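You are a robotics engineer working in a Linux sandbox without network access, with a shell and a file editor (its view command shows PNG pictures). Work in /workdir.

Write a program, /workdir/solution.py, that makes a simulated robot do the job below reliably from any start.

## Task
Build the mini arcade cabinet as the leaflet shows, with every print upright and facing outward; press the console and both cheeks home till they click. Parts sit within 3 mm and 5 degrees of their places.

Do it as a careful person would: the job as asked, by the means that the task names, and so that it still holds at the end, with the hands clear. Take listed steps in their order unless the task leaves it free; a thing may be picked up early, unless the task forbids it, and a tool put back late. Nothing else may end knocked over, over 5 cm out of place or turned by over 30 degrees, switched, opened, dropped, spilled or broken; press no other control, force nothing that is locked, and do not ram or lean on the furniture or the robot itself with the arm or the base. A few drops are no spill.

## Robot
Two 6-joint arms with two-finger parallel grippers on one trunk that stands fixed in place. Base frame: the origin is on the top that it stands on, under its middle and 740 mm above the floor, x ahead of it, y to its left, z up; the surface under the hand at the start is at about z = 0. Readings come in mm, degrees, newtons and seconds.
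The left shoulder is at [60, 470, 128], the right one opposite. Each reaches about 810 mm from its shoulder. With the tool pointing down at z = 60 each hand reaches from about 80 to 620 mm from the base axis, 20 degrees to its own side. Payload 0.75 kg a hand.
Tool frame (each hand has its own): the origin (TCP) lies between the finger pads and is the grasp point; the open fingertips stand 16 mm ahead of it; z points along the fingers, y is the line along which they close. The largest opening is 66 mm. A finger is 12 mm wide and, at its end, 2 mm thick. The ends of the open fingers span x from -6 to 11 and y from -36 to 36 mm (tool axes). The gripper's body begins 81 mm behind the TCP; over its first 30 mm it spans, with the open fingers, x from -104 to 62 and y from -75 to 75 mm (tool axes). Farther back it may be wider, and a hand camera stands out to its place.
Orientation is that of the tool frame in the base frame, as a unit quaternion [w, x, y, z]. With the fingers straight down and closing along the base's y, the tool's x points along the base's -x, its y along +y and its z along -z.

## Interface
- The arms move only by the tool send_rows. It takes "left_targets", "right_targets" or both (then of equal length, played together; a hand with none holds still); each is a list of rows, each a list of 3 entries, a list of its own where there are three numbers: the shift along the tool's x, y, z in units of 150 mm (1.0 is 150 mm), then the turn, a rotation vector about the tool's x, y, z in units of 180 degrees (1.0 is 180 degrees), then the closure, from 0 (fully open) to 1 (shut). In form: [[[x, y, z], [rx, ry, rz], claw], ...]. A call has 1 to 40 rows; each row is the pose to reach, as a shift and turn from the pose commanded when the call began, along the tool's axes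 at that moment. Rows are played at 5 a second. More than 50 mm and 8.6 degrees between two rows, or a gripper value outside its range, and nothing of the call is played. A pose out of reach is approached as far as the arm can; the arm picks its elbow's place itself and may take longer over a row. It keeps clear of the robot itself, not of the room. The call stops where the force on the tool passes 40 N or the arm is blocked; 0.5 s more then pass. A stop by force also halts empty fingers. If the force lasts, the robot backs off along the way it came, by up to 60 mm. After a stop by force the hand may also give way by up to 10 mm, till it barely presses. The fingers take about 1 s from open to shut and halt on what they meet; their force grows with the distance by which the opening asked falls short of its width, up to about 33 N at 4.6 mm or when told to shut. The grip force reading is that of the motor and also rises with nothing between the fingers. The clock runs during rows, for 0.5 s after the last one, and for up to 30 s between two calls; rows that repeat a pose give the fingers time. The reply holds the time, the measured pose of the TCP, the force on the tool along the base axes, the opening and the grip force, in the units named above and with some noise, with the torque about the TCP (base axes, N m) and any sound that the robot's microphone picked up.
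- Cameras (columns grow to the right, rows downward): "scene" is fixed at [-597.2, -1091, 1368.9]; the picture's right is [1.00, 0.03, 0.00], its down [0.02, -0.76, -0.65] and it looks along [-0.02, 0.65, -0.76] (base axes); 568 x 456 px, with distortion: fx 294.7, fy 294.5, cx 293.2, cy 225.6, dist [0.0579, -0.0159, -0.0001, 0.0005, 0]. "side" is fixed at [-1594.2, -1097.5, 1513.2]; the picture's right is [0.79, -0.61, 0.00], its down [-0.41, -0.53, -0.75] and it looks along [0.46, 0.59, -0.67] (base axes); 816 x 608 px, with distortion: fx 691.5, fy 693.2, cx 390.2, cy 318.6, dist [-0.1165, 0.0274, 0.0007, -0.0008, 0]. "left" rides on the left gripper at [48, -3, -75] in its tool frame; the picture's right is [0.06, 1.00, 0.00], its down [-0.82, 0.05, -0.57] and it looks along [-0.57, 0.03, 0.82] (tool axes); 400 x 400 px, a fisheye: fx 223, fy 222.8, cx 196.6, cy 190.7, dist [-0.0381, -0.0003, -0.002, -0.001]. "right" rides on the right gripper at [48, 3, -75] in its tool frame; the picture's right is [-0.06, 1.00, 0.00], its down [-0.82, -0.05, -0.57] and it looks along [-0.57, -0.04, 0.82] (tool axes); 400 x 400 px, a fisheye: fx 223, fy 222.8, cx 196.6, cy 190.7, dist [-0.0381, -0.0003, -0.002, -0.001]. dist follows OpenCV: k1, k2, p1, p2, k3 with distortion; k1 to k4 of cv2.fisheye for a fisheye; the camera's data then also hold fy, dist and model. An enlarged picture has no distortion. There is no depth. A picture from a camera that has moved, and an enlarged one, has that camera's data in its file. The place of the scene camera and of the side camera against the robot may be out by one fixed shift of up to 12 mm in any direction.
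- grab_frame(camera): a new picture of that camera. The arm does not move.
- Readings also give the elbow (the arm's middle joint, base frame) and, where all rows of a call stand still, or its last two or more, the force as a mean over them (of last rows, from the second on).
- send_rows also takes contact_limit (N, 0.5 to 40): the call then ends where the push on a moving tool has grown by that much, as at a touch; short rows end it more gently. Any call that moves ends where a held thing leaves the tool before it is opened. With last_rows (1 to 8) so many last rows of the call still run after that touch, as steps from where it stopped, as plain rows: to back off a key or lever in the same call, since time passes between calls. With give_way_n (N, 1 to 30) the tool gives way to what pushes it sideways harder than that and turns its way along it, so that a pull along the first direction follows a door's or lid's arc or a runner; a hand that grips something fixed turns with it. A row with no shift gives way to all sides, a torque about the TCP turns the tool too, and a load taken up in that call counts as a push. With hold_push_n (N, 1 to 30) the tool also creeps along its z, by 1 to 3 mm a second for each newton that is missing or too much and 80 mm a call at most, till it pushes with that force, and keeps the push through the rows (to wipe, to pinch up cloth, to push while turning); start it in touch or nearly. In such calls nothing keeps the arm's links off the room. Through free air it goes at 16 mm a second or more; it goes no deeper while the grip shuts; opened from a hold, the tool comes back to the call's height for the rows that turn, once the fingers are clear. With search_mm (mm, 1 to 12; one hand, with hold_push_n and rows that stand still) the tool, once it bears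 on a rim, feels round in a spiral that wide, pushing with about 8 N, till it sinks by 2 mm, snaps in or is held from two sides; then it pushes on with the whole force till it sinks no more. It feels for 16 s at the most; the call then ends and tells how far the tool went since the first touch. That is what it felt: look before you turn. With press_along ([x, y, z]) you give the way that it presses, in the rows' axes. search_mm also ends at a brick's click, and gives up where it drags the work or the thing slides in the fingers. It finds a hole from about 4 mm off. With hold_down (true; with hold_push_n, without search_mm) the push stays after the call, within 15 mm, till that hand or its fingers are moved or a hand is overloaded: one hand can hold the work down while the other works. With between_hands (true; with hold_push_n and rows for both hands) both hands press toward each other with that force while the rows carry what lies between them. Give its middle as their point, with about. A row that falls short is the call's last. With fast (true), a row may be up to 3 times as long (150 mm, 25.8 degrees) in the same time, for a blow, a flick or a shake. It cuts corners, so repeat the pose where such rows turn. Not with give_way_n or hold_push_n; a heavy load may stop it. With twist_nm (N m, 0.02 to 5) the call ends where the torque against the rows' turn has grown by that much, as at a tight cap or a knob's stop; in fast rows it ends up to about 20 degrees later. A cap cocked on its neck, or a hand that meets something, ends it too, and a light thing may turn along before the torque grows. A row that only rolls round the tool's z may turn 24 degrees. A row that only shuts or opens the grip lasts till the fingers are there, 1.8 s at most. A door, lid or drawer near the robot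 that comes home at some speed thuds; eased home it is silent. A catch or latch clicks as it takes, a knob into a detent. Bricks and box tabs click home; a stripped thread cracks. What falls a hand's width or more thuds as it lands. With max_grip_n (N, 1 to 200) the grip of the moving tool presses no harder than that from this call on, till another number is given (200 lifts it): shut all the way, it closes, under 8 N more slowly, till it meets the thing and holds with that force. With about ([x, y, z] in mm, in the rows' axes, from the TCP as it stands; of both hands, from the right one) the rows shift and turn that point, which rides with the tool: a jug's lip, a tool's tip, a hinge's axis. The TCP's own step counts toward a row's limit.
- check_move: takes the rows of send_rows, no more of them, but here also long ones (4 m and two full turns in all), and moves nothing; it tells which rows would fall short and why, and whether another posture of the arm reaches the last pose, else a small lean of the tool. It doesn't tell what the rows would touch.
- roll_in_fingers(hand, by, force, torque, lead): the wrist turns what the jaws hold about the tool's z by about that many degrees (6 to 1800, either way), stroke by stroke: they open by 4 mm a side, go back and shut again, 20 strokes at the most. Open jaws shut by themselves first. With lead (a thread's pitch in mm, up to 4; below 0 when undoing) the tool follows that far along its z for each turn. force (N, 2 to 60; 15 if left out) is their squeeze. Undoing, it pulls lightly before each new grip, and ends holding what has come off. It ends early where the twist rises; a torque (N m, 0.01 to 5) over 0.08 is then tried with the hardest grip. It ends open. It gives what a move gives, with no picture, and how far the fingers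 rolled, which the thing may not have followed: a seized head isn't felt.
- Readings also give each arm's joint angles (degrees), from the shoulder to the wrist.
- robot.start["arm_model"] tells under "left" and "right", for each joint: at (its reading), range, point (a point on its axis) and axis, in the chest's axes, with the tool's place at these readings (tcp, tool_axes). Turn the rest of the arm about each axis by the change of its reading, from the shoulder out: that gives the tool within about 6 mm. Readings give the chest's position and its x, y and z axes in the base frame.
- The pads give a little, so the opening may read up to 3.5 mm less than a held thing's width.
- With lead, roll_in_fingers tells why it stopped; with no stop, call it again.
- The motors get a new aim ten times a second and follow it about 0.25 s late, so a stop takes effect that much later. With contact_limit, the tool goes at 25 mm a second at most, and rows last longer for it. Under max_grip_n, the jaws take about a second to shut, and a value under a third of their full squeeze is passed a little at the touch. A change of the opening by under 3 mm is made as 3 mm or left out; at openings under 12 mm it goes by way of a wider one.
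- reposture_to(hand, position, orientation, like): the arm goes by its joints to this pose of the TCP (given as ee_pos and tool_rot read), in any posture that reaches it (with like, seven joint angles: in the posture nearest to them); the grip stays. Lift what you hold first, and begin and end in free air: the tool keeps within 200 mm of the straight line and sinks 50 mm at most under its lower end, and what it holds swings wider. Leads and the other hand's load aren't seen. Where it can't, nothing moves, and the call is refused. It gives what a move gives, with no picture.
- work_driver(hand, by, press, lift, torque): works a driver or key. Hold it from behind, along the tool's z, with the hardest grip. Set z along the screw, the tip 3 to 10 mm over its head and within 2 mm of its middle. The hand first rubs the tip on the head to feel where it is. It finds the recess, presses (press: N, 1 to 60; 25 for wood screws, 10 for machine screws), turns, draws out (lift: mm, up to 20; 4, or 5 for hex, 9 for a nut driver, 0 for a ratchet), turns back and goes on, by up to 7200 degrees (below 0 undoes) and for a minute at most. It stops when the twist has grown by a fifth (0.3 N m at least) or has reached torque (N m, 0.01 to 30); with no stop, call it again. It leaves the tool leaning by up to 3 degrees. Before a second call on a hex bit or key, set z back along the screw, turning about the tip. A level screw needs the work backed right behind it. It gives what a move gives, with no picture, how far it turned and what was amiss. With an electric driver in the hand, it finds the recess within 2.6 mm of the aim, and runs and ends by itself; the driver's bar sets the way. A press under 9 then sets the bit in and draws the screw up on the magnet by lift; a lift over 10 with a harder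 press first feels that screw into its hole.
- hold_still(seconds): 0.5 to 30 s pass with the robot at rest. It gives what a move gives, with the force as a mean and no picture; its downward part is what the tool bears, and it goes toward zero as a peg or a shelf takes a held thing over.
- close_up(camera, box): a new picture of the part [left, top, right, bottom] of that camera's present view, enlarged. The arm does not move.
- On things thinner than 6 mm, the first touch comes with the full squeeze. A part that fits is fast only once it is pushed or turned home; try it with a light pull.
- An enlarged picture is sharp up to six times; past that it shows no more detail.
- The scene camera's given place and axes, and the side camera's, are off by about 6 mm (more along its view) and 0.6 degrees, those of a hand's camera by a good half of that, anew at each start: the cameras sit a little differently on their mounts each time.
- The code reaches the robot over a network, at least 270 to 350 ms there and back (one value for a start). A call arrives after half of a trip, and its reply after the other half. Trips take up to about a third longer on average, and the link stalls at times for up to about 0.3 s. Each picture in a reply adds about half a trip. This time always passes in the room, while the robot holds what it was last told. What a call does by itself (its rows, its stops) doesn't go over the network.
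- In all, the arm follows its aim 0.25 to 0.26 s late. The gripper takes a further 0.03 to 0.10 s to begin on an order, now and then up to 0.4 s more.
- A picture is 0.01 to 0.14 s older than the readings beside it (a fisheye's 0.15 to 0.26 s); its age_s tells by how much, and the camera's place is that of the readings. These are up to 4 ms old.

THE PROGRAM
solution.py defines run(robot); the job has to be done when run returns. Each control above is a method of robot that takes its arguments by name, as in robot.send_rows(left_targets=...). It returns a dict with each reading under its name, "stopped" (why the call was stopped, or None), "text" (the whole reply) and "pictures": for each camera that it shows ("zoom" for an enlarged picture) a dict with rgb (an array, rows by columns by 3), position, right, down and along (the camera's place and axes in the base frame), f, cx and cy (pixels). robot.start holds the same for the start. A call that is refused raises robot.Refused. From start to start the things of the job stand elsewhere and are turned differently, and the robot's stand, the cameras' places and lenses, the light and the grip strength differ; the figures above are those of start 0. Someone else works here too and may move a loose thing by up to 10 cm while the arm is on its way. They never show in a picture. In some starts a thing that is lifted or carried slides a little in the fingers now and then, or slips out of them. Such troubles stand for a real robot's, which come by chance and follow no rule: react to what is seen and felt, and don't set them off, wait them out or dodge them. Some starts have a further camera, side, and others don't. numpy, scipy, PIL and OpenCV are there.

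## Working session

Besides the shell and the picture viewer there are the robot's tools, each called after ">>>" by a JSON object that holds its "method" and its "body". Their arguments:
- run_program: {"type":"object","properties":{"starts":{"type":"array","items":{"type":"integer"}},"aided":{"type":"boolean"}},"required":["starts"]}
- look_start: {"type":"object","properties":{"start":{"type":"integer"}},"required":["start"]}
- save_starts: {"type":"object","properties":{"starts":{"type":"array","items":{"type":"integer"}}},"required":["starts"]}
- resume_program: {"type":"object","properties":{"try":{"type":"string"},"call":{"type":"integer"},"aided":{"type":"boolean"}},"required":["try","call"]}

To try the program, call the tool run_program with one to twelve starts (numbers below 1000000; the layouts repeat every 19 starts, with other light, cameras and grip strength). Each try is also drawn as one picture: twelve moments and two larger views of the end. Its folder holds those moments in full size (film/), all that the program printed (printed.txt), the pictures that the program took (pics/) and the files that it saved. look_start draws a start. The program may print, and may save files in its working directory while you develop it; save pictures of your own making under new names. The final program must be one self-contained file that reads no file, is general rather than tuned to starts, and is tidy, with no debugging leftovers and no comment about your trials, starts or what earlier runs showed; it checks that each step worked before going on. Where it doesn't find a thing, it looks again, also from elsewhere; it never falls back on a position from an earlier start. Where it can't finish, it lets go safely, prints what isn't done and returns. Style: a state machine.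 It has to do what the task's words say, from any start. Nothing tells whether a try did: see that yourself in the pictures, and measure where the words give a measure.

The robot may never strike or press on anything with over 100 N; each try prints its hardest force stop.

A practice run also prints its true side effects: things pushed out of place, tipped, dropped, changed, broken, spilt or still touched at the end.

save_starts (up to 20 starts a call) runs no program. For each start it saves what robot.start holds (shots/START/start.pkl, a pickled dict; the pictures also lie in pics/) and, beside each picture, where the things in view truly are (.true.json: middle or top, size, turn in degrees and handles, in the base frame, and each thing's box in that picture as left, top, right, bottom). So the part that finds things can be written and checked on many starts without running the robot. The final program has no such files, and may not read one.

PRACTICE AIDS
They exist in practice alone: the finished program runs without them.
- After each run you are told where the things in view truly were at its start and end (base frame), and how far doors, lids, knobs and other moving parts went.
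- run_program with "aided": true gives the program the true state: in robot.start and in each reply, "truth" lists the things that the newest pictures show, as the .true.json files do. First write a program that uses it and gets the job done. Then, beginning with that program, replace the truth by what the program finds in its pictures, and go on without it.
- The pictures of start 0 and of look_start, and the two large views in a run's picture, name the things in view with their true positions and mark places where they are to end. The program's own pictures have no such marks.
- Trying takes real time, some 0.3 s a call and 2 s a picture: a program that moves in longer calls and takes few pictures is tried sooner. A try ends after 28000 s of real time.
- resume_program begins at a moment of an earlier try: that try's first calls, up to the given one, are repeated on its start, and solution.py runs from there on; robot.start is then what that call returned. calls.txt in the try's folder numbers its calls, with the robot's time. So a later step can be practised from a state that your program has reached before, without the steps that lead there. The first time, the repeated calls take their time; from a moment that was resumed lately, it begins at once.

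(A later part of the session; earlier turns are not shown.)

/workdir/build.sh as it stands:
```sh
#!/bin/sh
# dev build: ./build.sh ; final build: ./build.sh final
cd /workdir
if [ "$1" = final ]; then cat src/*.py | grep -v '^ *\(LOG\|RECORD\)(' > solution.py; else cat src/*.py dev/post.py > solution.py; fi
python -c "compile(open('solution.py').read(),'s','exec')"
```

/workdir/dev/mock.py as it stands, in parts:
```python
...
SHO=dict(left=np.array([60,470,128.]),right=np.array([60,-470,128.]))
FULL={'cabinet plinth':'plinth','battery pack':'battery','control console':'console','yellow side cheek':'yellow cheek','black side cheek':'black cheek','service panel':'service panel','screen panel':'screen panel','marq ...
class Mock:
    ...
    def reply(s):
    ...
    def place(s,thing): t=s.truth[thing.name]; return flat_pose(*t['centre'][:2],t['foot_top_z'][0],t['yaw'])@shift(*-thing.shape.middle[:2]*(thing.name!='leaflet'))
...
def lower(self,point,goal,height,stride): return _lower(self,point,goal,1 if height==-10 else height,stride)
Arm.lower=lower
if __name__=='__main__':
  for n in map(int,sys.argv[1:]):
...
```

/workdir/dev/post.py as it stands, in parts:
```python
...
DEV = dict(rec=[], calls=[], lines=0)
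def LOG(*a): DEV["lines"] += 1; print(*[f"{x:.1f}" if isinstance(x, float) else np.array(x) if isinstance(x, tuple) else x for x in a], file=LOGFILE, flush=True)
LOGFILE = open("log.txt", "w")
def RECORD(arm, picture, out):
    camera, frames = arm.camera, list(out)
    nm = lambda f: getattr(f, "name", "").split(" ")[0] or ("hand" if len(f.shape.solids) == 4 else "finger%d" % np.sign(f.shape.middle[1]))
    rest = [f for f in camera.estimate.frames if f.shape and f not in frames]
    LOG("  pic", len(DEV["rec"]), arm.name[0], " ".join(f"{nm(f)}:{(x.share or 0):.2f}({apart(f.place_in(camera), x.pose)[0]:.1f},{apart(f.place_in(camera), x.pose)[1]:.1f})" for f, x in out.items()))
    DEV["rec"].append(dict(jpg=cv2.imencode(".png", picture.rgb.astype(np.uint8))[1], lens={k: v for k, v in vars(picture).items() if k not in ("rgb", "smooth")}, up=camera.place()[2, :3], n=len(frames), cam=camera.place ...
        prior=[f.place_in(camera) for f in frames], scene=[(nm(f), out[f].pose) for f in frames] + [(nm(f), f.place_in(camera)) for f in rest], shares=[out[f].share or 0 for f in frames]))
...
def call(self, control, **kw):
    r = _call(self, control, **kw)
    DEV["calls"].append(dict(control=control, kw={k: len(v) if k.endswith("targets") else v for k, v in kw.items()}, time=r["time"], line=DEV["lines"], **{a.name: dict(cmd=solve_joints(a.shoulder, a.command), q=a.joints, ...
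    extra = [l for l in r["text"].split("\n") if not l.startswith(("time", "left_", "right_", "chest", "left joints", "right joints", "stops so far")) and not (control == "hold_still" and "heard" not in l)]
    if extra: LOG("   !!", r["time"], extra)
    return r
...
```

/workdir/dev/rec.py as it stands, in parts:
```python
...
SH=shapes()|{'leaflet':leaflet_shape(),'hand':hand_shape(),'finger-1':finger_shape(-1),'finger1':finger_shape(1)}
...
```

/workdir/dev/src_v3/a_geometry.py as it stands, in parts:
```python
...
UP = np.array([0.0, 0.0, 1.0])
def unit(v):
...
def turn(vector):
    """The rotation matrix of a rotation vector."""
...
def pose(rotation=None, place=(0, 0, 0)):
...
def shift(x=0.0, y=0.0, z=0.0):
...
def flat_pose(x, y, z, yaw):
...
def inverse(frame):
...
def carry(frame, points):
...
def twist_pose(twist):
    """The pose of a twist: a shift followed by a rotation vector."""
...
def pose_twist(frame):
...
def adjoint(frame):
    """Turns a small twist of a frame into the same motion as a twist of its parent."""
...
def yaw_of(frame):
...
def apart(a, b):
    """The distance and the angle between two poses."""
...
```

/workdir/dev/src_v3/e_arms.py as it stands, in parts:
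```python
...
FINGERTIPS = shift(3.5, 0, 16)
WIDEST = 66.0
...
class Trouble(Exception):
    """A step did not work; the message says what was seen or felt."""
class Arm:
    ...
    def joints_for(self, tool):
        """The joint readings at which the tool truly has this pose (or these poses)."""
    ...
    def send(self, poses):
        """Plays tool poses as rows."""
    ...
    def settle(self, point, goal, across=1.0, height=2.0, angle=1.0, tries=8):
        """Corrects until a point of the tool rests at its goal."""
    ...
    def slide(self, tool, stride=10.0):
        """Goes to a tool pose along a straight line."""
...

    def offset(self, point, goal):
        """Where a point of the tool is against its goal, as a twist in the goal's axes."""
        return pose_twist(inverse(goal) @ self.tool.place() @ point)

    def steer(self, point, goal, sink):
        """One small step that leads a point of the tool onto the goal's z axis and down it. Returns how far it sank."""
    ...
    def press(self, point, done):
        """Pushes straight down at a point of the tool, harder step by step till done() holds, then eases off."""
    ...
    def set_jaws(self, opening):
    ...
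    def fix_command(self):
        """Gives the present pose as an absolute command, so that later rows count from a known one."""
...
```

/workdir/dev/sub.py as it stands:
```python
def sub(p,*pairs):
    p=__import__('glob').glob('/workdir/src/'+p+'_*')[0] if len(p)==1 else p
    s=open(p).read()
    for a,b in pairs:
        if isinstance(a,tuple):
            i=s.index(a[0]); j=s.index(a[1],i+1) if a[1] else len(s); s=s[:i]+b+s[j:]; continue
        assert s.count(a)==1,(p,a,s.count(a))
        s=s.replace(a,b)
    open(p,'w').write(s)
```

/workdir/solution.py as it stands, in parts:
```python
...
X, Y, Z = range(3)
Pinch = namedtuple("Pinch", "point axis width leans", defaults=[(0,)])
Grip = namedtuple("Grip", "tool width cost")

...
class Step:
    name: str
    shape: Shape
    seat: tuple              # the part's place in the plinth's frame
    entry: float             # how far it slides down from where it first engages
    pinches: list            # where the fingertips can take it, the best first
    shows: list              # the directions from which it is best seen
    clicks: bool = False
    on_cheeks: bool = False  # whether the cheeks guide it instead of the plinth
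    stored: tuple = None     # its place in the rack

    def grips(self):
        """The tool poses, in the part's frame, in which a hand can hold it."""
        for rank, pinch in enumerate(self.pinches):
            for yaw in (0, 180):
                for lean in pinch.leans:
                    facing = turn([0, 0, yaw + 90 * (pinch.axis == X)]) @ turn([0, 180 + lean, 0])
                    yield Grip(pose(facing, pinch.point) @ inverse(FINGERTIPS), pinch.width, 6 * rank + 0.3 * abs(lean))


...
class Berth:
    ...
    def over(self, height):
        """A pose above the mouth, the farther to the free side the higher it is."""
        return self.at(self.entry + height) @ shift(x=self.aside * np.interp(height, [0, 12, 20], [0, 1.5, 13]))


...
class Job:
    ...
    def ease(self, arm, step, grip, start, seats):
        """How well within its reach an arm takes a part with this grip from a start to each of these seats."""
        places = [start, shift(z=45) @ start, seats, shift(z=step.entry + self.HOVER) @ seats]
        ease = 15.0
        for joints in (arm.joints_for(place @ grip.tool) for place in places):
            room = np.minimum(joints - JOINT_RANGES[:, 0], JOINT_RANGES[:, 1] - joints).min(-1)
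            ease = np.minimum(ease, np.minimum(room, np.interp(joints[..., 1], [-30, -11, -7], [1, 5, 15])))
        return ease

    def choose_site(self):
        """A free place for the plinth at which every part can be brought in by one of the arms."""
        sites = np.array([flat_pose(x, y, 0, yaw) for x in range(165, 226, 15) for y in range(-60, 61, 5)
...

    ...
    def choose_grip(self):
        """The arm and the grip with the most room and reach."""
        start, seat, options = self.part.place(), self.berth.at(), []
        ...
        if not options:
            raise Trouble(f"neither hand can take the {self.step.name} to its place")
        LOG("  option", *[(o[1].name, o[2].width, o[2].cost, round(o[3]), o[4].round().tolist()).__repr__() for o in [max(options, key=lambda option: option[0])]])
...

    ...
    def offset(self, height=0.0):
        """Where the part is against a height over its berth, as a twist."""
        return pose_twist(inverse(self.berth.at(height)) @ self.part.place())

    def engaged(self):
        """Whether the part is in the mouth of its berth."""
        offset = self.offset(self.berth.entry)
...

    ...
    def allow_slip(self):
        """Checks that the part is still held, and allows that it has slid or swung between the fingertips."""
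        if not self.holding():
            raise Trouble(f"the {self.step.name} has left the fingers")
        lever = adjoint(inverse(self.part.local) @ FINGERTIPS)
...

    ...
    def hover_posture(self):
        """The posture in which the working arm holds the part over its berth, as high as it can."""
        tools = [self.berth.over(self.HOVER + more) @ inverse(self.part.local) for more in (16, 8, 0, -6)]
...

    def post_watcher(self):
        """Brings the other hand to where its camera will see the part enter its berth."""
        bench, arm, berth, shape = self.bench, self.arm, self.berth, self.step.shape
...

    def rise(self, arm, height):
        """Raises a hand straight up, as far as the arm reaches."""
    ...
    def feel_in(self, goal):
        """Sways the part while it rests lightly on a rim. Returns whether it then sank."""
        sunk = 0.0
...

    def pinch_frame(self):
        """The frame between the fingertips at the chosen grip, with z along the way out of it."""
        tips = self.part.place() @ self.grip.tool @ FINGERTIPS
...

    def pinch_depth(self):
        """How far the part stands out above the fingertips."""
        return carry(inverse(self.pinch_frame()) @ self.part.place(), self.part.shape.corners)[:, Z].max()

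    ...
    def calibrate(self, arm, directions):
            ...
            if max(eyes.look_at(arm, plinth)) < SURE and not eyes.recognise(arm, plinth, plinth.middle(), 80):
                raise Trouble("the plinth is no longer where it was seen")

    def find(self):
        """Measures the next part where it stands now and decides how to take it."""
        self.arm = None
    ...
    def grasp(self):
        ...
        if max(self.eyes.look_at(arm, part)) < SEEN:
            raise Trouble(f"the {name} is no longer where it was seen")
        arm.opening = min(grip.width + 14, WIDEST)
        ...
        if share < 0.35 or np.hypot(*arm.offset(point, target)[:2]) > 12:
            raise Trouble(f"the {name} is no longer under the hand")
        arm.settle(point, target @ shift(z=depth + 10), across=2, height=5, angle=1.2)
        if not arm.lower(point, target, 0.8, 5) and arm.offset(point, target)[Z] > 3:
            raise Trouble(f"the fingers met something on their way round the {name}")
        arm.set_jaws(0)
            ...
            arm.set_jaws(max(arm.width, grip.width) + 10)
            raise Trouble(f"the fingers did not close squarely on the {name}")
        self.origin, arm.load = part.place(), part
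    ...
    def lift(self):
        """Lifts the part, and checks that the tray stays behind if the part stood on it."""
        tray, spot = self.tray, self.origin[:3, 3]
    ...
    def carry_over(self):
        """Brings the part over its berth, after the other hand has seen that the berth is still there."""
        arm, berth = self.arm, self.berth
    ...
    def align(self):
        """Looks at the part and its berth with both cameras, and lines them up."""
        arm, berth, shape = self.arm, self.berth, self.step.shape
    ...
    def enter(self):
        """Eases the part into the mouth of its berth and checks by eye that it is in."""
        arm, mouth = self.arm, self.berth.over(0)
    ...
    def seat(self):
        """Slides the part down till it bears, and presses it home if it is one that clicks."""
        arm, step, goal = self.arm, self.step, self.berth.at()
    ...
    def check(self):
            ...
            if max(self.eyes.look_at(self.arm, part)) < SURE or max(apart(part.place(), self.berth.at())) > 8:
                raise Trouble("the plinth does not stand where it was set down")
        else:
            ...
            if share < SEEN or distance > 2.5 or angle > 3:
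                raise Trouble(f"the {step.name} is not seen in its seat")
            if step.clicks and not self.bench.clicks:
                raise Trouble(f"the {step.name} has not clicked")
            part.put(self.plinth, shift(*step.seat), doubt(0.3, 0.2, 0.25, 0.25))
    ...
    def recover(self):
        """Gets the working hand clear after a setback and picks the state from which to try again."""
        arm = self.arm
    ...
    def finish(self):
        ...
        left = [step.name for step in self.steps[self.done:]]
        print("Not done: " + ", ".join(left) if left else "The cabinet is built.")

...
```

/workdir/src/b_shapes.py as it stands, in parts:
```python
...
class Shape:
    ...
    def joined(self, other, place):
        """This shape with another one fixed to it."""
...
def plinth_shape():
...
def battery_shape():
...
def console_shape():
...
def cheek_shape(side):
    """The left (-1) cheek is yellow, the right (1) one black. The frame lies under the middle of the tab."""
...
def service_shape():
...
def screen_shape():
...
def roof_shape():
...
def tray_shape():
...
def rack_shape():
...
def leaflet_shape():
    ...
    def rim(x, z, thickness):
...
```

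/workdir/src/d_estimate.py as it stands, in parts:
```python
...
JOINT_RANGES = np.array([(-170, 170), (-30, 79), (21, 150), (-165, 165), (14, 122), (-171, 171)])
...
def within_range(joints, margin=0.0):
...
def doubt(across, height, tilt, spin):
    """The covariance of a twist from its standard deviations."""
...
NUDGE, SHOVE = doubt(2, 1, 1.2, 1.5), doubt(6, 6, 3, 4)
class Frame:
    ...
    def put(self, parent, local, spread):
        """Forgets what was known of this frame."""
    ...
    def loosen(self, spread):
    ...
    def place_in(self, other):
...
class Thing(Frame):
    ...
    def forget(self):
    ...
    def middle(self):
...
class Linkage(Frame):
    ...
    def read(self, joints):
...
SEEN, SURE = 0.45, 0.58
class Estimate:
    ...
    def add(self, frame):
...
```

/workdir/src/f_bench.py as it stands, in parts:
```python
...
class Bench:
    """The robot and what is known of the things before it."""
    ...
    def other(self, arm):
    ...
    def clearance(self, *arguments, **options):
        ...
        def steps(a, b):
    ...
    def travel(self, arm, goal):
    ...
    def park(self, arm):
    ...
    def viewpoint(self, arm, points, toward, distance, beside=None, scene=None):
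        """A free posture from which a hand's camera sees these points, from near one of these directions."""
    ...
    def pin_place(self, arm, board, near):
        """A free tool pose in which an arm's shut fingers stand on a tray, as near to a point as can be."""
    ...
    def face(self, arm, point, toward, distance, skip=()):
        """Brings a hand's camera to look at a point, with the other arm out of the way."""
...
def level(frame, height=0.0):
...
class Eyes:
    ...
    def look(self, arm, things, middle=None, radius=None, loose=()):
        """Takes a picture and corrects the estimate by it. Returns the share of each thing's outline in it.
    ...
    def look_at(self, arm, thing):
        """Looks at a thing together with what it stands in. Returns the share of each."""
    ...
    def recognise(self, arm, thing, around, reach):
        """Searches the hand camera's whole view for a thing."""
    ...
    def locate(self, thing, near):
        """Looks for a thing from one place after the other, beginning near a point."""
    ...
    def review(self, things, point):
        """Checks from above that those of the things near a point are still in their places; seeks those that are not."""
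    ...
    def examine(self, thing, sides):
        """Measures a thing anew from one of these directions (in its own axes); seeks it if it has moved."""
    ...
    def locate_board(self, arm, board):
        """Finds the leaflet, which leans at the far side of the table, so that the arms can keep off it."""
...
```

```bash
cd /workdir && cat > src/g_job.py <<'E'
# --------------------------------------------------------------------------
# The steps of the leaflet.
# --------------------------------------------------------------------------

X, Y, Z = range(3)
Pinch = namedtuple("Pinch", "point axis width leans", defaults=[(0,)])
Grip = namedtuple("Grip", "tool width cost")


@dataclass
class Step:
    name: str
    shape: Shape
    seat: tuple           # the part's place in the plinth's frame
    entry: float          # how far it slides down from where it first engages
    pinches: list         # where the fingertips can take it, the best first
    shows: list           # the directions from which it is best seen
    clicks: bool = False  # whether it has to be pressed home
    stored: tuple = None  # its place in the rack

    def grips(self):
        """The tool poses, in the part's frame, in which a hand can hold it."""
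        for rank, pinch in enumerate(self.pinches):
            for yaw in (0, 180):
                for lean in pinch.leans:
                    facing = turn([0, 0, yaw + 90 * (pinch.axis == X)]) @ turn([0, 180 + lean, 0])
                    yield Grip(pose(facing, pinch.point) @ inverse(FINGERTIPS), pinch.width, 6 * rank + 0.3 * abs(lean))


def leaflet_steps():
    slight = (0, 5, -5, 9, -9, 13, -13)
    leans = (*slight, 17, -17)
    above = [(x, y, 1.2) for x in (-0.3, 0.3) for y in (-1, 1)]
    corners = [(x, y, 0.9) for x in (-1, 1) for y in (-0.9, 0.9)]
    cheeks = [Step(name, cheek_shape(side), (45 * side, 0, 10.4), 9.6, [Pinch((-2 * side, 9, 86), X, 10)], corners,
                   clicks=True, stored=(42 * side, 45, 5)) for name, side in (("yellow cheek", -1), ("black cheek", 1))]
    return [
        Step("plinth", plinth_shape(), (0, 0, 0), 0, [Pinch((0, 24, 21), Y, 21.6)], above),
        Step("battery", battery_shape(), (0, 24, 19.8), 7.2,
             [Pinch((0, 0, 13), Y, 16), Pinch((0, 0, 14), X, 52, leans)], corners),
        Step("console", console_shape(), (0, -20, 20.3), 9.7, [Pinch((0, 0, 22), Y, 44, leans)], corners, clicks=True),
        *cheeks,
        Step("service panel", service_shape(), (0, 40, 20.1), 140, [Pinch((0, 0, 88), Y, 4, slight)],
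             [(0.6, 1, 0.7), (-0.6, 1, 0.7)], stored=(0, -28, 5)),
        Step("screen panel", screen_shape(), (0, 9, 70.7), 89.6, [Pinch((0, 0, 56), Y, 4, leans)],
             [(0.6, -1, 0.9), (-0.6, -1, 0.9)], stored=(0, -72, 5)),
        Step("roof", roof_shape(), (0, 20, 151.5), 9, [Pinch((0, 0, 4), Y, 58.6, leans)],
             [(x, y, 0.5) for x in (-0.6, 0.6) for y in (-1, 1)])]


@dataclass
class Berth:
    """Where a part is to be put."""
    host: Thing         # what takes it; None for the table
    place: np.ndarray   # its pose in the host
    entry: float = 0.0  # the height of the mouth over that
    aside: float = 0.0  # the side (along x) on which there is room to come in

    def at(self, height=0.0):
        return (self.host.place() if self.host else np.eye(4)) @ self.place @ shift(z=height)

    def over(self, height):
        """A pose above the mouth, the farther to the free side the higher it is."""
        return self.at(self.entry + height) @ shift(x=self.aside * np.interp(height, [0, 12, 20], [0, 1.5, 13]))


# --------------------------------------------------------------------------
# The state machine. Each state is a method that returns the next state:
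#
#   survey > find > grasp > lift > carry_over > align > enter > seat > release > check > find (next part) or finish
#
# A state whose check fails raises Trouble, which leads to recover and from there back in, or to put_back.
# --------------------------------------------------------------------------


class Job:
    HOVER = 24.0
    MOST_SETBACKS = 10
    SLIP = np.diag(np.square([1.2, 0.2, 1.2, 1.0, 1.5, 0.4]))

    def __init__(self, robot):
        self.bench = Bench(robot)
        self.eyes = Eyes(self.bench)
        self.failures = (Trouble, robot.Refused)
        self.steps = leaflet_steps()
        self.leaflet = self.bench.add("leaflet", leaflet_shape())
        self.rack = self.bench.add("rack", rack_shape())
        self.tray = self.bench.add("tray", tray_shape(), faint=True)
        self.parts = [self.bench.add(step.name, step.shape) for step in self.steps]
        self.plinth = self.parts[0]
        self.done = self.setbacks = self.misses = 0
        self.arm = self.grip = self.berth = self.origin = None
        self.putting_back = False

    @property
    def step(self):
        return self.steps[self.done]

    @property
    def part(self):
        return self.parts[self.done]

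    @property
    def watcher(self):
        return self.bench.other(self.arm)

    def run(self):
        state = self.survey
        while state:
            LOG("STATE", state.__name__, self.done, self.bench.reply["time"])
            try:
                state = state()
            except self.failures as failure:
                print(f"In the state '{state.__name__}': {failure}")
                LOG("TROUBLE", failure)
                self.setbacks += 1
                state = self.recover

    # Choices.

    def ease(self, arm, step, grip, start, seats):
        """How well within its reach an arm takes a part with this grip from a start to each of these seats."""
        places = [start, shift(z=45) @ start, seats, shift(z=step.entry + self.HOVER) @ seats]
        ease = 15.0
        for joints in (arm.joints_for(place @ grip.tool) for place in places):
            room = np.minimum(joints - JOINT_RANGES[:, 0], JOINT_RANGES[:, 1] - joints).min(-1)
            ease = np.minimum(ease, np.minimum(room, np.interp(joints[..., 1], [-30, -11, -7], [1, 5, 15])))
        return ease

    def choose_site(self):
        """A free place for the plinth at which every part can be brought in by one of the arms."""
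        sites = np.array([flat_pose(x, y, 0, yaw) for x in range(165, 226, 15) for y in range(-60, 61, 5)
                          for yaw in (-104, -95, -85, -76)])
        ease = [np.max([self.ease(arm, step, grip, part.place(), sites @ shift(*step.seat)) - grip.cost / 3
                        for arm in self.bench.arms for grip in step.grips()], axis=0)
                for part, step in zip(self.parts, self.steps)]
        others = [thing for thing in self.bench.things if thing is not self.plinth]
        theirs = np.vstack([carry(thing.place(), thing.shape.corners) for thing in others])
        own = np.array([carry(site, self.plinth.shape.corners) for site in sites])
        gap = np.min([thing.shape.distance(thing.place(), own).min(1) for thing in others]
                     + [[self.plinth.shape.distance(site, theirs).min() for site in sites]], axis=0)
        merit = np.interp(ease, [-50, 1, 7, 14], [-500, 0, 12, 16]).sum(0) + np.interp(gap, [-50, 7, 20], [-500, 7, 11])
        merit += [0.1 * yaw_of(site) - abs(site[:2, 3] - (195, 10)) @ (0.1, 0.02) for site in sites]
        LOG("site", sites[merit.argmax()][:2, 3], yaw_of(sites[merit.argmax()]), np.array(ease)[:, merit.argmax()], gap[merit.argmax()])
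        return sites[merit.argmax()]

    def choose_berth(self):
        if self.part is self.plinth:
            return Berth(None, self.choose_site())
        return Berth(self.plinth, shift(*self.step.seat), self.step.entry, np.sign(self.step.seat[X]))

    def choose_grip(self):
        """The arm and the grip with the most room and reach."""
        start, seat, options = self.part.place(), self.berth.at(), []
        for arm in self.bench.arms:
            for grip in self.step.grips():
                ease = self.ease(arm, self.step, grip, start, seat)
                postures = arm.joints_for(np.array([start, shift(z=45) @ start, seat]) @ grip.tool)
                rooms = self.bench.clearance(arm, postures, [self.part, self.plinth, self.tray, self.rack],
                                             min(grip.width + 14, WIDEST), beside=[])
                if ease > 0:
                    merit = np.interp(rooms, [-50, 4, 12], [-200, 8, 12]).sum() + ease - grip.cost
                    options.append((merit - 0.02 * abs(postures[:, 5]).max(), arm, grip))
                    LOG(None, DEV.setdefault("opt", {}).update({options[-1][0]: (arm.name, grip.width, grip.cost, round(ease), rooms.round().tolist())}))
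        if not options:
            raise Trouble(f"neither hand can take the {self.step.name} to its place")
        LOG("  option", repr(DEV["opt"][max(o[0] for o in options)]))
        return max(options, key=lambda option: option[0])[1:]

    # What the states share.

    def offset(self, height=0.0):
        """Where the part is against a height over its berth, as a twist."""
        return pose_twist(inverse(self.berth.at(height)) @ self.part.place())

    def engaged(self):
        """Whether the part is in the mouth of its berth."""
        offset = self.offset(self.berth.entry)
        return self.berth.entry > 0 and np.hypot(*offset[:2]) < 5 and offset[Z] < -3 and np.linalg.norm(offset[3:]) < 10

    def holding(self):
        return self.arm is not None and self.arm.load is not None and self.arm.width > 1.2

    def allow_slip(self):
        """Checks that the part is still held, and allows that it has slid or swung between the fingertips."""
        if not self.holding():
            raise Trouble(f"the {self.step.name} has left the fingers")
        lever = adjoint(inverse(self.part.local) @ FINGERTIPS)
        self.part.loosen(lever @ self.SLIP @ lever.T)

    def watch(self, arm, height, radius):
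        """Looks at the berth's host and the part together. Returns the share of each."""
        things = [self.berth.host, self.part]
        shares = self.eyes.look(arm, things, self.berth.at(height)[:3, 3], radius, () if arm.load else things)
        LOG("  off", self.offset(self.berth.entry), pose_twist(self.grip.tool @ self.part.local) if self.arm.load else self.offset())
        return shares

    def sees_host(self, arm):
        host = [self.berth.host]
        return self.eyes.look(arm, host, self.berth.over(0)[:3, 3], 95, host)[0] >= SEEN

    def hover_posture(self):
        """The posture in which the working arm holds the part over its berth, as high as it can."""
        tools = [self.berth.over(self.HOVER + more) @ inverse(self.part.local) for more in (16, 8, 0, -6)]
        postures = self.arm.joints_for(np.array(tools))
        return next((posture for posture in postures if within_range(posture, 3)), postures[-1])

    def post_watcher(self):
        """Brings the other hand to where its camera will see the part enter its berth."""
        bench, arm, berth, shape = self.bench, self.arm, self.berth, self.step.shape
        foot = carry(berth.over(3), shape.corners[shape.corners[:, Z] < 0.1])
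        ahead = berth.over(self.HOVER) @ inverse(self.part.place())
        scene = [(thing.shape, thing.place()) for thing in bench.things if thing is not self.part]
        scene += [(frame.shape, ahead @ frame.place()) for frame in (self.part, arm.tool, *arm.fingers)]
        toward = np.array(self.step.shows) @ berth.at()[:3, :3].T + bench.rng.normal(size=3) * 0.4 * bool(self.setbacks)
        beside = [arm.joints, self.hover_posture(), arm.joints_for(berth.at() @ inverse(self.part.local))]
        bench.travel(self.watcher, bench.viewpoint(self.watcher, foot, toward, 185, beside, scene))

    def feel_in(self, goal):
        """Sways the part while it rests lightly on a rim. Returns whether it then sank."""
        sunk = 0.0
        for x, y in ((1.3, 0), (-1.3, 0), (0, 2), (0, -2), (2.6, 0), (-2.6, 0), (0, 0)):
            for _ in range(3):
                sunk += self.arm.steer(self.part.local, goal @ shift(x, y), 0.1)
                if sunk > 2.5:
                    return True
        return False

    def pinch_frame(self):
        """The frame between the fingertips at the chosen grip, with z along the way out of it."""
        tips = self.part.place() @ self.grip.tool @ FINGERTIPS
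        across = unit(np.cross(tips[:3, Y], UP))
        return pose(np.c_[across, tips[:3, Y], np.cross(across, tips[:3, Y])], tips[:3, 3])

    def pinch_depth(self):
        """How far the part stands out above the fingertips."""
        return carry(inverse(self.pinch_frame()) @ self.part.place(), self.part.shape.corners)[:, Z].max()

    def calibrate(self, arm, directions):
        """Learns from views of the plinth where a hand and its camera truly are."""
        eyes, plinth = self.eyes, self.plinth
        for toward in directions:
            self.bench.face(arm, plinth.middle(), toward, 200, [plinth])
            if toward[X] == 0:
                eyes.look(arm, arm.fingers, carry(arm.tool.place(), (0, 0, 2)), 50)
                eyes.look(arm, [plinth], loose=[plinth])
            if max(eyes.look_at(arm, plinth)) < SURE and not eyes.recognise(arm, plinth, plinth.middle(), 80):
                raise Trouble("the plinth is no longer where it was seen")

    def pull_free(self):
        """Sets the part down again, and lifts it while the other hand holds the tray under it down."""
        arm, helper = self.arm, self.watcher
        arm.lower(self.part.local, self.origin, 1, 5)
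        helper.set_jaws(0)
        tool = self.bench.pin_place(helper, self.tray, self.origin[:3, 3])
        spot = shift(*carry(tool, FINGERTIPS[:3, 3]))
        self.bench.travel(helper, helper.joints_for(shift(z=35) @ tool))
        helper.lower(inverse(tool) @ spot, spot, -15, 4)
        helper.send([shift(z=-8) @ helper.command])
        LOG("pinned", helper.push)
        for _ in range(7):
            arm.send([shift(z=7) @ arm.command])
            LOG("   pull", self.part.place()[:3, 3], arm.push, helper.tool.place()[:3, 3], helper.push)
        helper.rise(50)
        helper.set_jaws(WIDEST)
        self.bench.park(helper)

    # The states.

    def survey(self):
        """Finds everything, and learns where the hands truly are."""
        bench, eyes = self.bench, self.eyes
        for arm in bench.arms:
            arm.fix_command()
        for part, step in zip(self.parts, self.steps):
            if step.stored:
                part.put(self.rack, shift(*step.stored), doubt(0.7, 0.3, 1.5, 1))
        eyes.locate(self.plinth, (200, 0))
        eyes.locate(self.rack, (200, 200))
        bench.unknown_height = 50.0
        self.calibrate(bench.left, [(0, 0.3, 1), (-0.7, 0.7, 1)])
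        eyes.locate_board(bench.left, self.leaflet)
        self.calibrate(bench.left, [(1, 0.5, 1)])
        self.calibrate(bench.right, [(0, -0.3, 1), (1, -0.5, 1), (-0.7, -0.7, 1)])
        for part, step in zip(self.parts[1:], self.steps[1:]):
            if not step.stored:
                eyes.locate(part, (200, -200))
        with suppress(Trouble):
            eyes.locate(self.tray, self.parts[1].middle())
        bench.unknown_height = 0.0
        return self.find

    def find(self):
        """Measures the next part where it stands now and decides how to take it."""
        self.arm, self.putting_back = None, False
        self.rack.loosen(doubt(2, 0, 0, 1))
        self.part.loosen(doubt(0.3, 0, 1, 0.5))
        self.eyes.review(self.parts[self.done + 1:], self.part.middle())
        self.eyes.examine(self.part, self.step.shows)
        self.berth = self.choose_berth()
        self.arm, self.grip = self.choose_grip()
        return self.grasp

    def grasp(self):
        """Brings the fingers round the part, under the hand's own camera, and shuts them."""
        arm, part, grip, name = self.arm, self.part, self.grip, self.step.name
        point, depth = inverse(part.place() @ grip.tool) @ self.pinch_frame(), self.pinch_depth()
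        self.bench.park(self.watcher)
        self.bench.travel(arm, arm.joints_for(self.pinch_frame() @ shift(z=depth + 40) @ inverse(point)))
        if max(self.eyes.look_at(arm, part)) < SEEN:
            raise Trouble(f"the {name} is no longer where it was seen")
        arm.opening = min(grip.width + 14, WIDEST)
        arm.slide(self.pinch_frame() @ shift(z=depth + 12) @ inverse(point))
        share, target = max(self.eyes.look_at(arm, part)), self.pinch_frame()
        if share < 0.35 or np.hypot(*arm.offset(point, target)[:2]) > 12:
            raise Trouble(f"the {name} is no longer under the hand")
        arm.settle(point, target @ shift(z=depth + 10), across=2, height=5, angle=1.2)
        if not arm.lower(point, target, 0.8, 5) and arm.offset(point, target)[Z] > 3:
            raise Trouble(f"the fingers met something on their way round the {name}")
        arm.set_jaws(0)
        if abs(arm.width - grip.width) > 3:
            arm.set_jaws(max(arm.width, grip.width) + 10)
            raise Trouble(f"the fingers did not close squarely on the {name}")
        askew = pose_twist(inverse(FINGERTIPS) @ part.place_in(arm.tool) @ grip.tool @ FINGERTIPS)
        LOG("gripped", name, arm.width, self.bench.reply[arm.name + "_grip_force"], askew)
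        self.origin, self.misses, arm.load = part.place(), 0, part
        part.put(arm.tool, FINGERTIPS @ twist_pose(askew * [1, 0, 1, 1, 1, 0]) @ inverse(grip.tool @ FINGERTIPS), 0)
        self.allow_slip()
        if self.engaged():
            self.post_watcher()
            return self.seat
        return self.lift

    def lift(self):
        """Lifts the part, and checks that the tray stays behind if the part stood on it."""
        tray, spot = self.tray, self.origin[:3, 3]
        on_tray = tray.shape.distance(tray.place(), spot) < 3
        before = self.eyes.look(self.arm, [tray], spot, 130, [tray])[0] if on_tray else 0
        self.arm.rise(35)
        self.bench.clicks = 0
        self.allow_slip()
        if before >= SEEN:
            tray.loosen(doubt(1.5, 0, 0, 1))
            if self.eyes.look(self.arm, [tray], spot, 130)[0] < before / 2:
                self.pull_free()
        return self.carry_over

    def carry_over(self):
        """Brings the part over its berth, after the other hand has seen that the berth is still there."""
        host = self.berth.host
        if host:
            self.post_watcher()
            if not self.sees_host(self.watcher):
                self.eyes.examine(host, self.steps[0].shows)
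                self.post_watcher()
        self.allow_slip()
        self.bench.travel(self.arm, self.hover_posture())
        self.allow_slip()
        return self.align if host else self.seat

    def align(self):
        """Looks at the part and its berth with both cameras, and lines them up."""
        arm, berth, size = self.arm, self.berth, self.step.shape.half[Z] / 2
        self.sees_host(arm)
        host, own = self.watch(self.watcher, berth.entry + 15 + size, 85 + size)
        if min(own, host) < SEEN:
            raise Trouble(f"the {(self.part if own < host else berth.host).name} is not seen where it should be")
        arm.settle(self.part.local, berth.over(20), across=4, height=5, angle=1.5)
        arm.settle(self.part.local, berth.over(12), across=2, height=3, angle=0.7)
        self.allow_slip()
        self.watch(self.watcher, berth.entry + 10, 70)
        self.watch(arm, berth.entry + 5, 70)
        return self.enter

    def enter(self):
        """Eases the part into the mouth of its berth and checks by eye that it is in."""
        arm, mouth = self.arm, self.berth.over(0)
        if not arm.lower(self.part.local, mouth, -5, 1.3) and self.feel_in(mouth):
            arm.lower(self.part.local, mouth, -5, 1.3)
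        self.allow_slip()
        self.berth.host.loosen(doubt(0.7, 0, 0, 0.4))
        self.watch(self.watcher, self.berth.entry + 10, 70)
        if not self.engaged():
            raise Trouble(f"the {self.step.name} has not entered its seat")
        return self.seat

    def seat(self):
        """Slides the part down till it bears, and presses it home if it is one that clicks."""
        arm, goal = self.arm, self.berth.at()
        for _ in range(3):
            if arm.lower(self.part.local, goal, 4, 5):
                arm.lower(self.part.local, goal, -10, 1.5)
            if self.offset()[Z] < 3 or not self.berth.host or not self.feel_in(goal):
                break
        self.allow_slip()
        if self.step.clicks and not self.putting_back:
            arm.press(FINGERTIPS, lambda: self.bench.clicks)
        return self.release

    def release(self):
        """Lets go of the part and draws the fingers straight up and off it."""
        arm, part = self.arm, self.part
        part.put(None, part.place(), NUDGE)
        arm.load = None
        arm.send([shift(z=3) @ arm.command])
        arm.set_jaws(self.grip.width + 10)
        arm.rise(self.pinch_depth() + 30)
        arm.set_jaws(WIDEST)
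        return self.recover if self.putting_back else self.check

    def check(self):
        """Measures the part that was let go against its seat. From then on it counts as a piece of the plinth."""
        part, step, plinth = self.part, self.step, self.plinth
        plinth.put(None, level(plinth.place()), doubt(2, 0.3, 0.1, 1.5))
        if part is plinth:
            if max(self.eyes.look_at(self.arm, part)) < SURE or max(apart(part.place(), self.berth.at())) > 8:
                raise Trouble("the plinth does not stand where it was set down")
        else:
            let_go = self.offset()[Z]
            for height in (0, let_go) if let_go < 2 else (let_go, 0):
                part.put(plinth, self.berth.place @ shift(z=height), doubt(0.7, 3, 0.7, 0.7))
                share = self.watch(self.watcher, max(step.entry - 20, 25), 90)[1]
                if share >= SURE:
                    break
            part.put(None, part.place(), NUDGE)
            distance, angle = apart(*(place @ shift(*step.shape.middle) for place in (part.place(), self.berth.at())))
            LOG("placed", step.name, let_go, self.offset(), distance, angle, share * 100)
            if share < SEEN or distance > 2.5 or angle > 3:
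                raise Trouble(f"the {step.name} is not seen in its seat")
            if step.clicks and not self.bench.clicks:
                raise Trouble(f"the {step.name} has not clicked")
            plinth.shape = plinth.shape.joined(step.shape, self.berth.place)
            part.forget()
        self.done, self.setbacks, self.arm = self.done + 1, 0, None
        return self.find if self.done < len(self.steps) else self.finish

    def recover(self):
        """Gets the working hand clear after a setback and picks the state from which to try again."""
        arm = self.arm
        if self.setbacks > self.MOST_SETBACKS + 3 * self.holding():
            return self.finish
        if self.bench.unknown_height:
            return self.survey
        if self.holding():
            if self.engaged():
                return self.seat
            self.misses += 1
            arm.rise(np.clip(self.HOVER - self.offset(self.berth.entry)[Z], 5, 35))
            if self.misses == 2 and self.berth.host:
                self.eyes.examine(self.berth.host, self.steps[0].shows)
                self.bench.park(self.watcher)
            return self.put_back if self.misses > 3 or self.setbacks > self.MOST_SETBACKS else self.carry_over
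        if arm:
            if arm.load:
                self.part.put(None, level(self.part.place(), 3), SHOVE)
                arm.load = None
            arm.rise(50)
            arm.set_jaws(WIDEST)
        return self.find

    def put_back(self):
        """Sends a part that does not go in back to where it stood, to be taken afresh or left there."""
        stored = self.step.stored
        self.berth = Berth(self.rack, shift(*stored), 10) if stored else Berth(None, self.origin)
        self.putting_back = True
        return self.carry_over

    def finish(self):
        """Sets down what is still held, takes the hands clear and tells what is not done."""
        if self.holding():
            with suppress(*self.failures):
                self.arm.lower(self.part.local, level(self.part.place()), -10, 5)
                self.release()
        for arm in self.bench.arms:
            with suppress(*self.failures):
                self.bench.park(arm)
        left = [step.name for step in self.steps[self.done:]]
        print("Not done: " + ", ".join(left) if left else "The cabinet is built.")


def run(robot):
    Job(robot).run()
E
python - <<'E'
exec(open('/workdir/dev/sub.py').read())
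sub('e',('''    def offset(self, point, goal):''','''    def rise(self, height):
        """Goes straight up, as far as the arm reaches."""
        for share in (1, 0.8, 0.6, 0.4, 0.2):
            tool = shift(z=share * height) @ self.tool.place()
            if within_range(self.joints_for(tool)):
                self.slide(tool, 6 if self.load else 9)
                return

    def offset(self, point, goal):'''))
sub('/workdir/dev/post.py',('def LOG(*a): DEV["lines"] += 1; print(','def LOG(*a):\n  if a[0] is not None: DEV["lines"] += 1; print('),
('''nm = lambda f: getattr(f, "name", "").split(" ")[0] or''','''nm = lambda f: getattr(f, "name", "").split(" ")[0].replace("plinth", "plinth%d" % len(f.shape.solids)) or'''))
sub('/workdir/dev/rec.py',("if __name__","""_c=None
for _s in leaflet_steps(): _c=_c.joined(_s.shape,shift(*_s.seat)) if _c else _s.shape; SH['plinth%d'%len(_c.solids)]=_c
if __name__"""))
E
./build.sh && export OMP_NUM_THREADS=1 OPENBLAS_NUM_THREADS=1 && (python dev/mock.py 19 20 21 22 23 24 25 26 27 & python dev/mock.py 28 29 30 31 32 33 34 35 36 37; wait) | cut -c1-200
```

```text
28 done 8 673 102 424 20 510 ['site [195.0   0.0] -76.0 [15.0 15.0 15.0 15.0 15.0 13.7 14.5 15.0] 22.5']
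19 done 8 648 105 421 20 512 ['site [195.0   5.0] -76.0 [15.0 15.0 15.0 15.0 15.0 13.7 14.5 15.0] 22.8']
29 done 8 657 103 428 20 485 ['site [195.0  -5.0] -76.0 [15.0 15.0 15.0 15.0 12.6 13.7 14.1 15.0] 16.9']
20 done 8 655 105 423 20 506 ['site [195.0   0.0] -76.0 [15.0 15.0 15.0 15.0 15.0 13.7 14.5 15.0] 21.6']
30 done 8 651 102 424 17 510 ['site [180.0  10.0] -76.0 [15.0 15.0 15.0 15.0 15.0 14.1 14.5 13.3] 35.5']
21 done 8 649 105 422 18 526 ['site [165.0  60.0] -76.0 [15.0 15.0 15.0  5.8 15.0  6.8  8.9 12.4] 56.5']
31 done 8 658 102 423 17 503 ['site [195.0   5.0] -76.0 [15.0  8.5 15.0 15.0 15.0 13.7 14.5 15.0] 19.8']
22 done 8 652 102 425 16 483 ['site [195.0  10.0] -76.0 [15.0 15.0 15.0 15.0 15.0 13.7 14.5 14.5] 19.9']
23 done 8 643 102 423 16 511 ['site [195.0  45.0] -76.0 [15.0 15.0 15.0 15.0 15.0 11.7 15.0 13.7] 22.7']
32 done 8 645 102 420 16 516 ['site [195.0   0.0] -76.0 [15.0 15.0 15.0 15.0 15.0 11.7 14.5 15.0] 19.1']
24 done 8 652 105 424 16 512 ['site [195.0   5.0] -76.0 [15.0 15.0 15.0 15.0 15.0 13.5 14.5 14.4] 31.5']
33 done 8 652 102 422 17 501 ['site [195.0  10.0] -76.0 [15.0 15.0 15.0 15.0 15.0 14.1 14.5 14.7] 33.9']
25 done 8 657 105 421 16 503 ['site [195.0  10.0] -76.0 [15.0 15.0 15.0 15.0 15.0 13.7 14.5 15.0] 28.6']
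34 done 8 655 105 426 16 514 ['site [195.0  60.0] -76.0 [15.0 15.0 15.0 15.0 15.0 13.6 13.9 13.2] 26.5']
26 done 8 656 102 424 15 514 ['site [180.0   5.0] -76.0 [15.0 15.0 15.0 15.0 15.0 14.1 14.5 15.0] 19.8']
35 done 8 649 105 423 14 498 ['site [195.0   0.0] -76.0 [15.0 15.0 15.0 15.0 15.0 13.7 14.4 15.0] 19.1']
36 done 8 652 105 421 19 508 ['site [195.0   5.0] -76.0 [15.0 15.0 15.0 15.0 15.0 13.7 14.5 14.3] 31.5']
27 done 8 684 100 425 20 507 ['site [195.0  15.0] -76.0 [15.0 13.3 14.7 15.0 15.0 14.1 14.5 11.9] 30.5']
37 done 8 664 105 424 20 519 ['site [195.0  55.0] -76.0 [15.0 15.0 15.0 15.0 15.0 11.2 12.9 13.3] 23.8']
```

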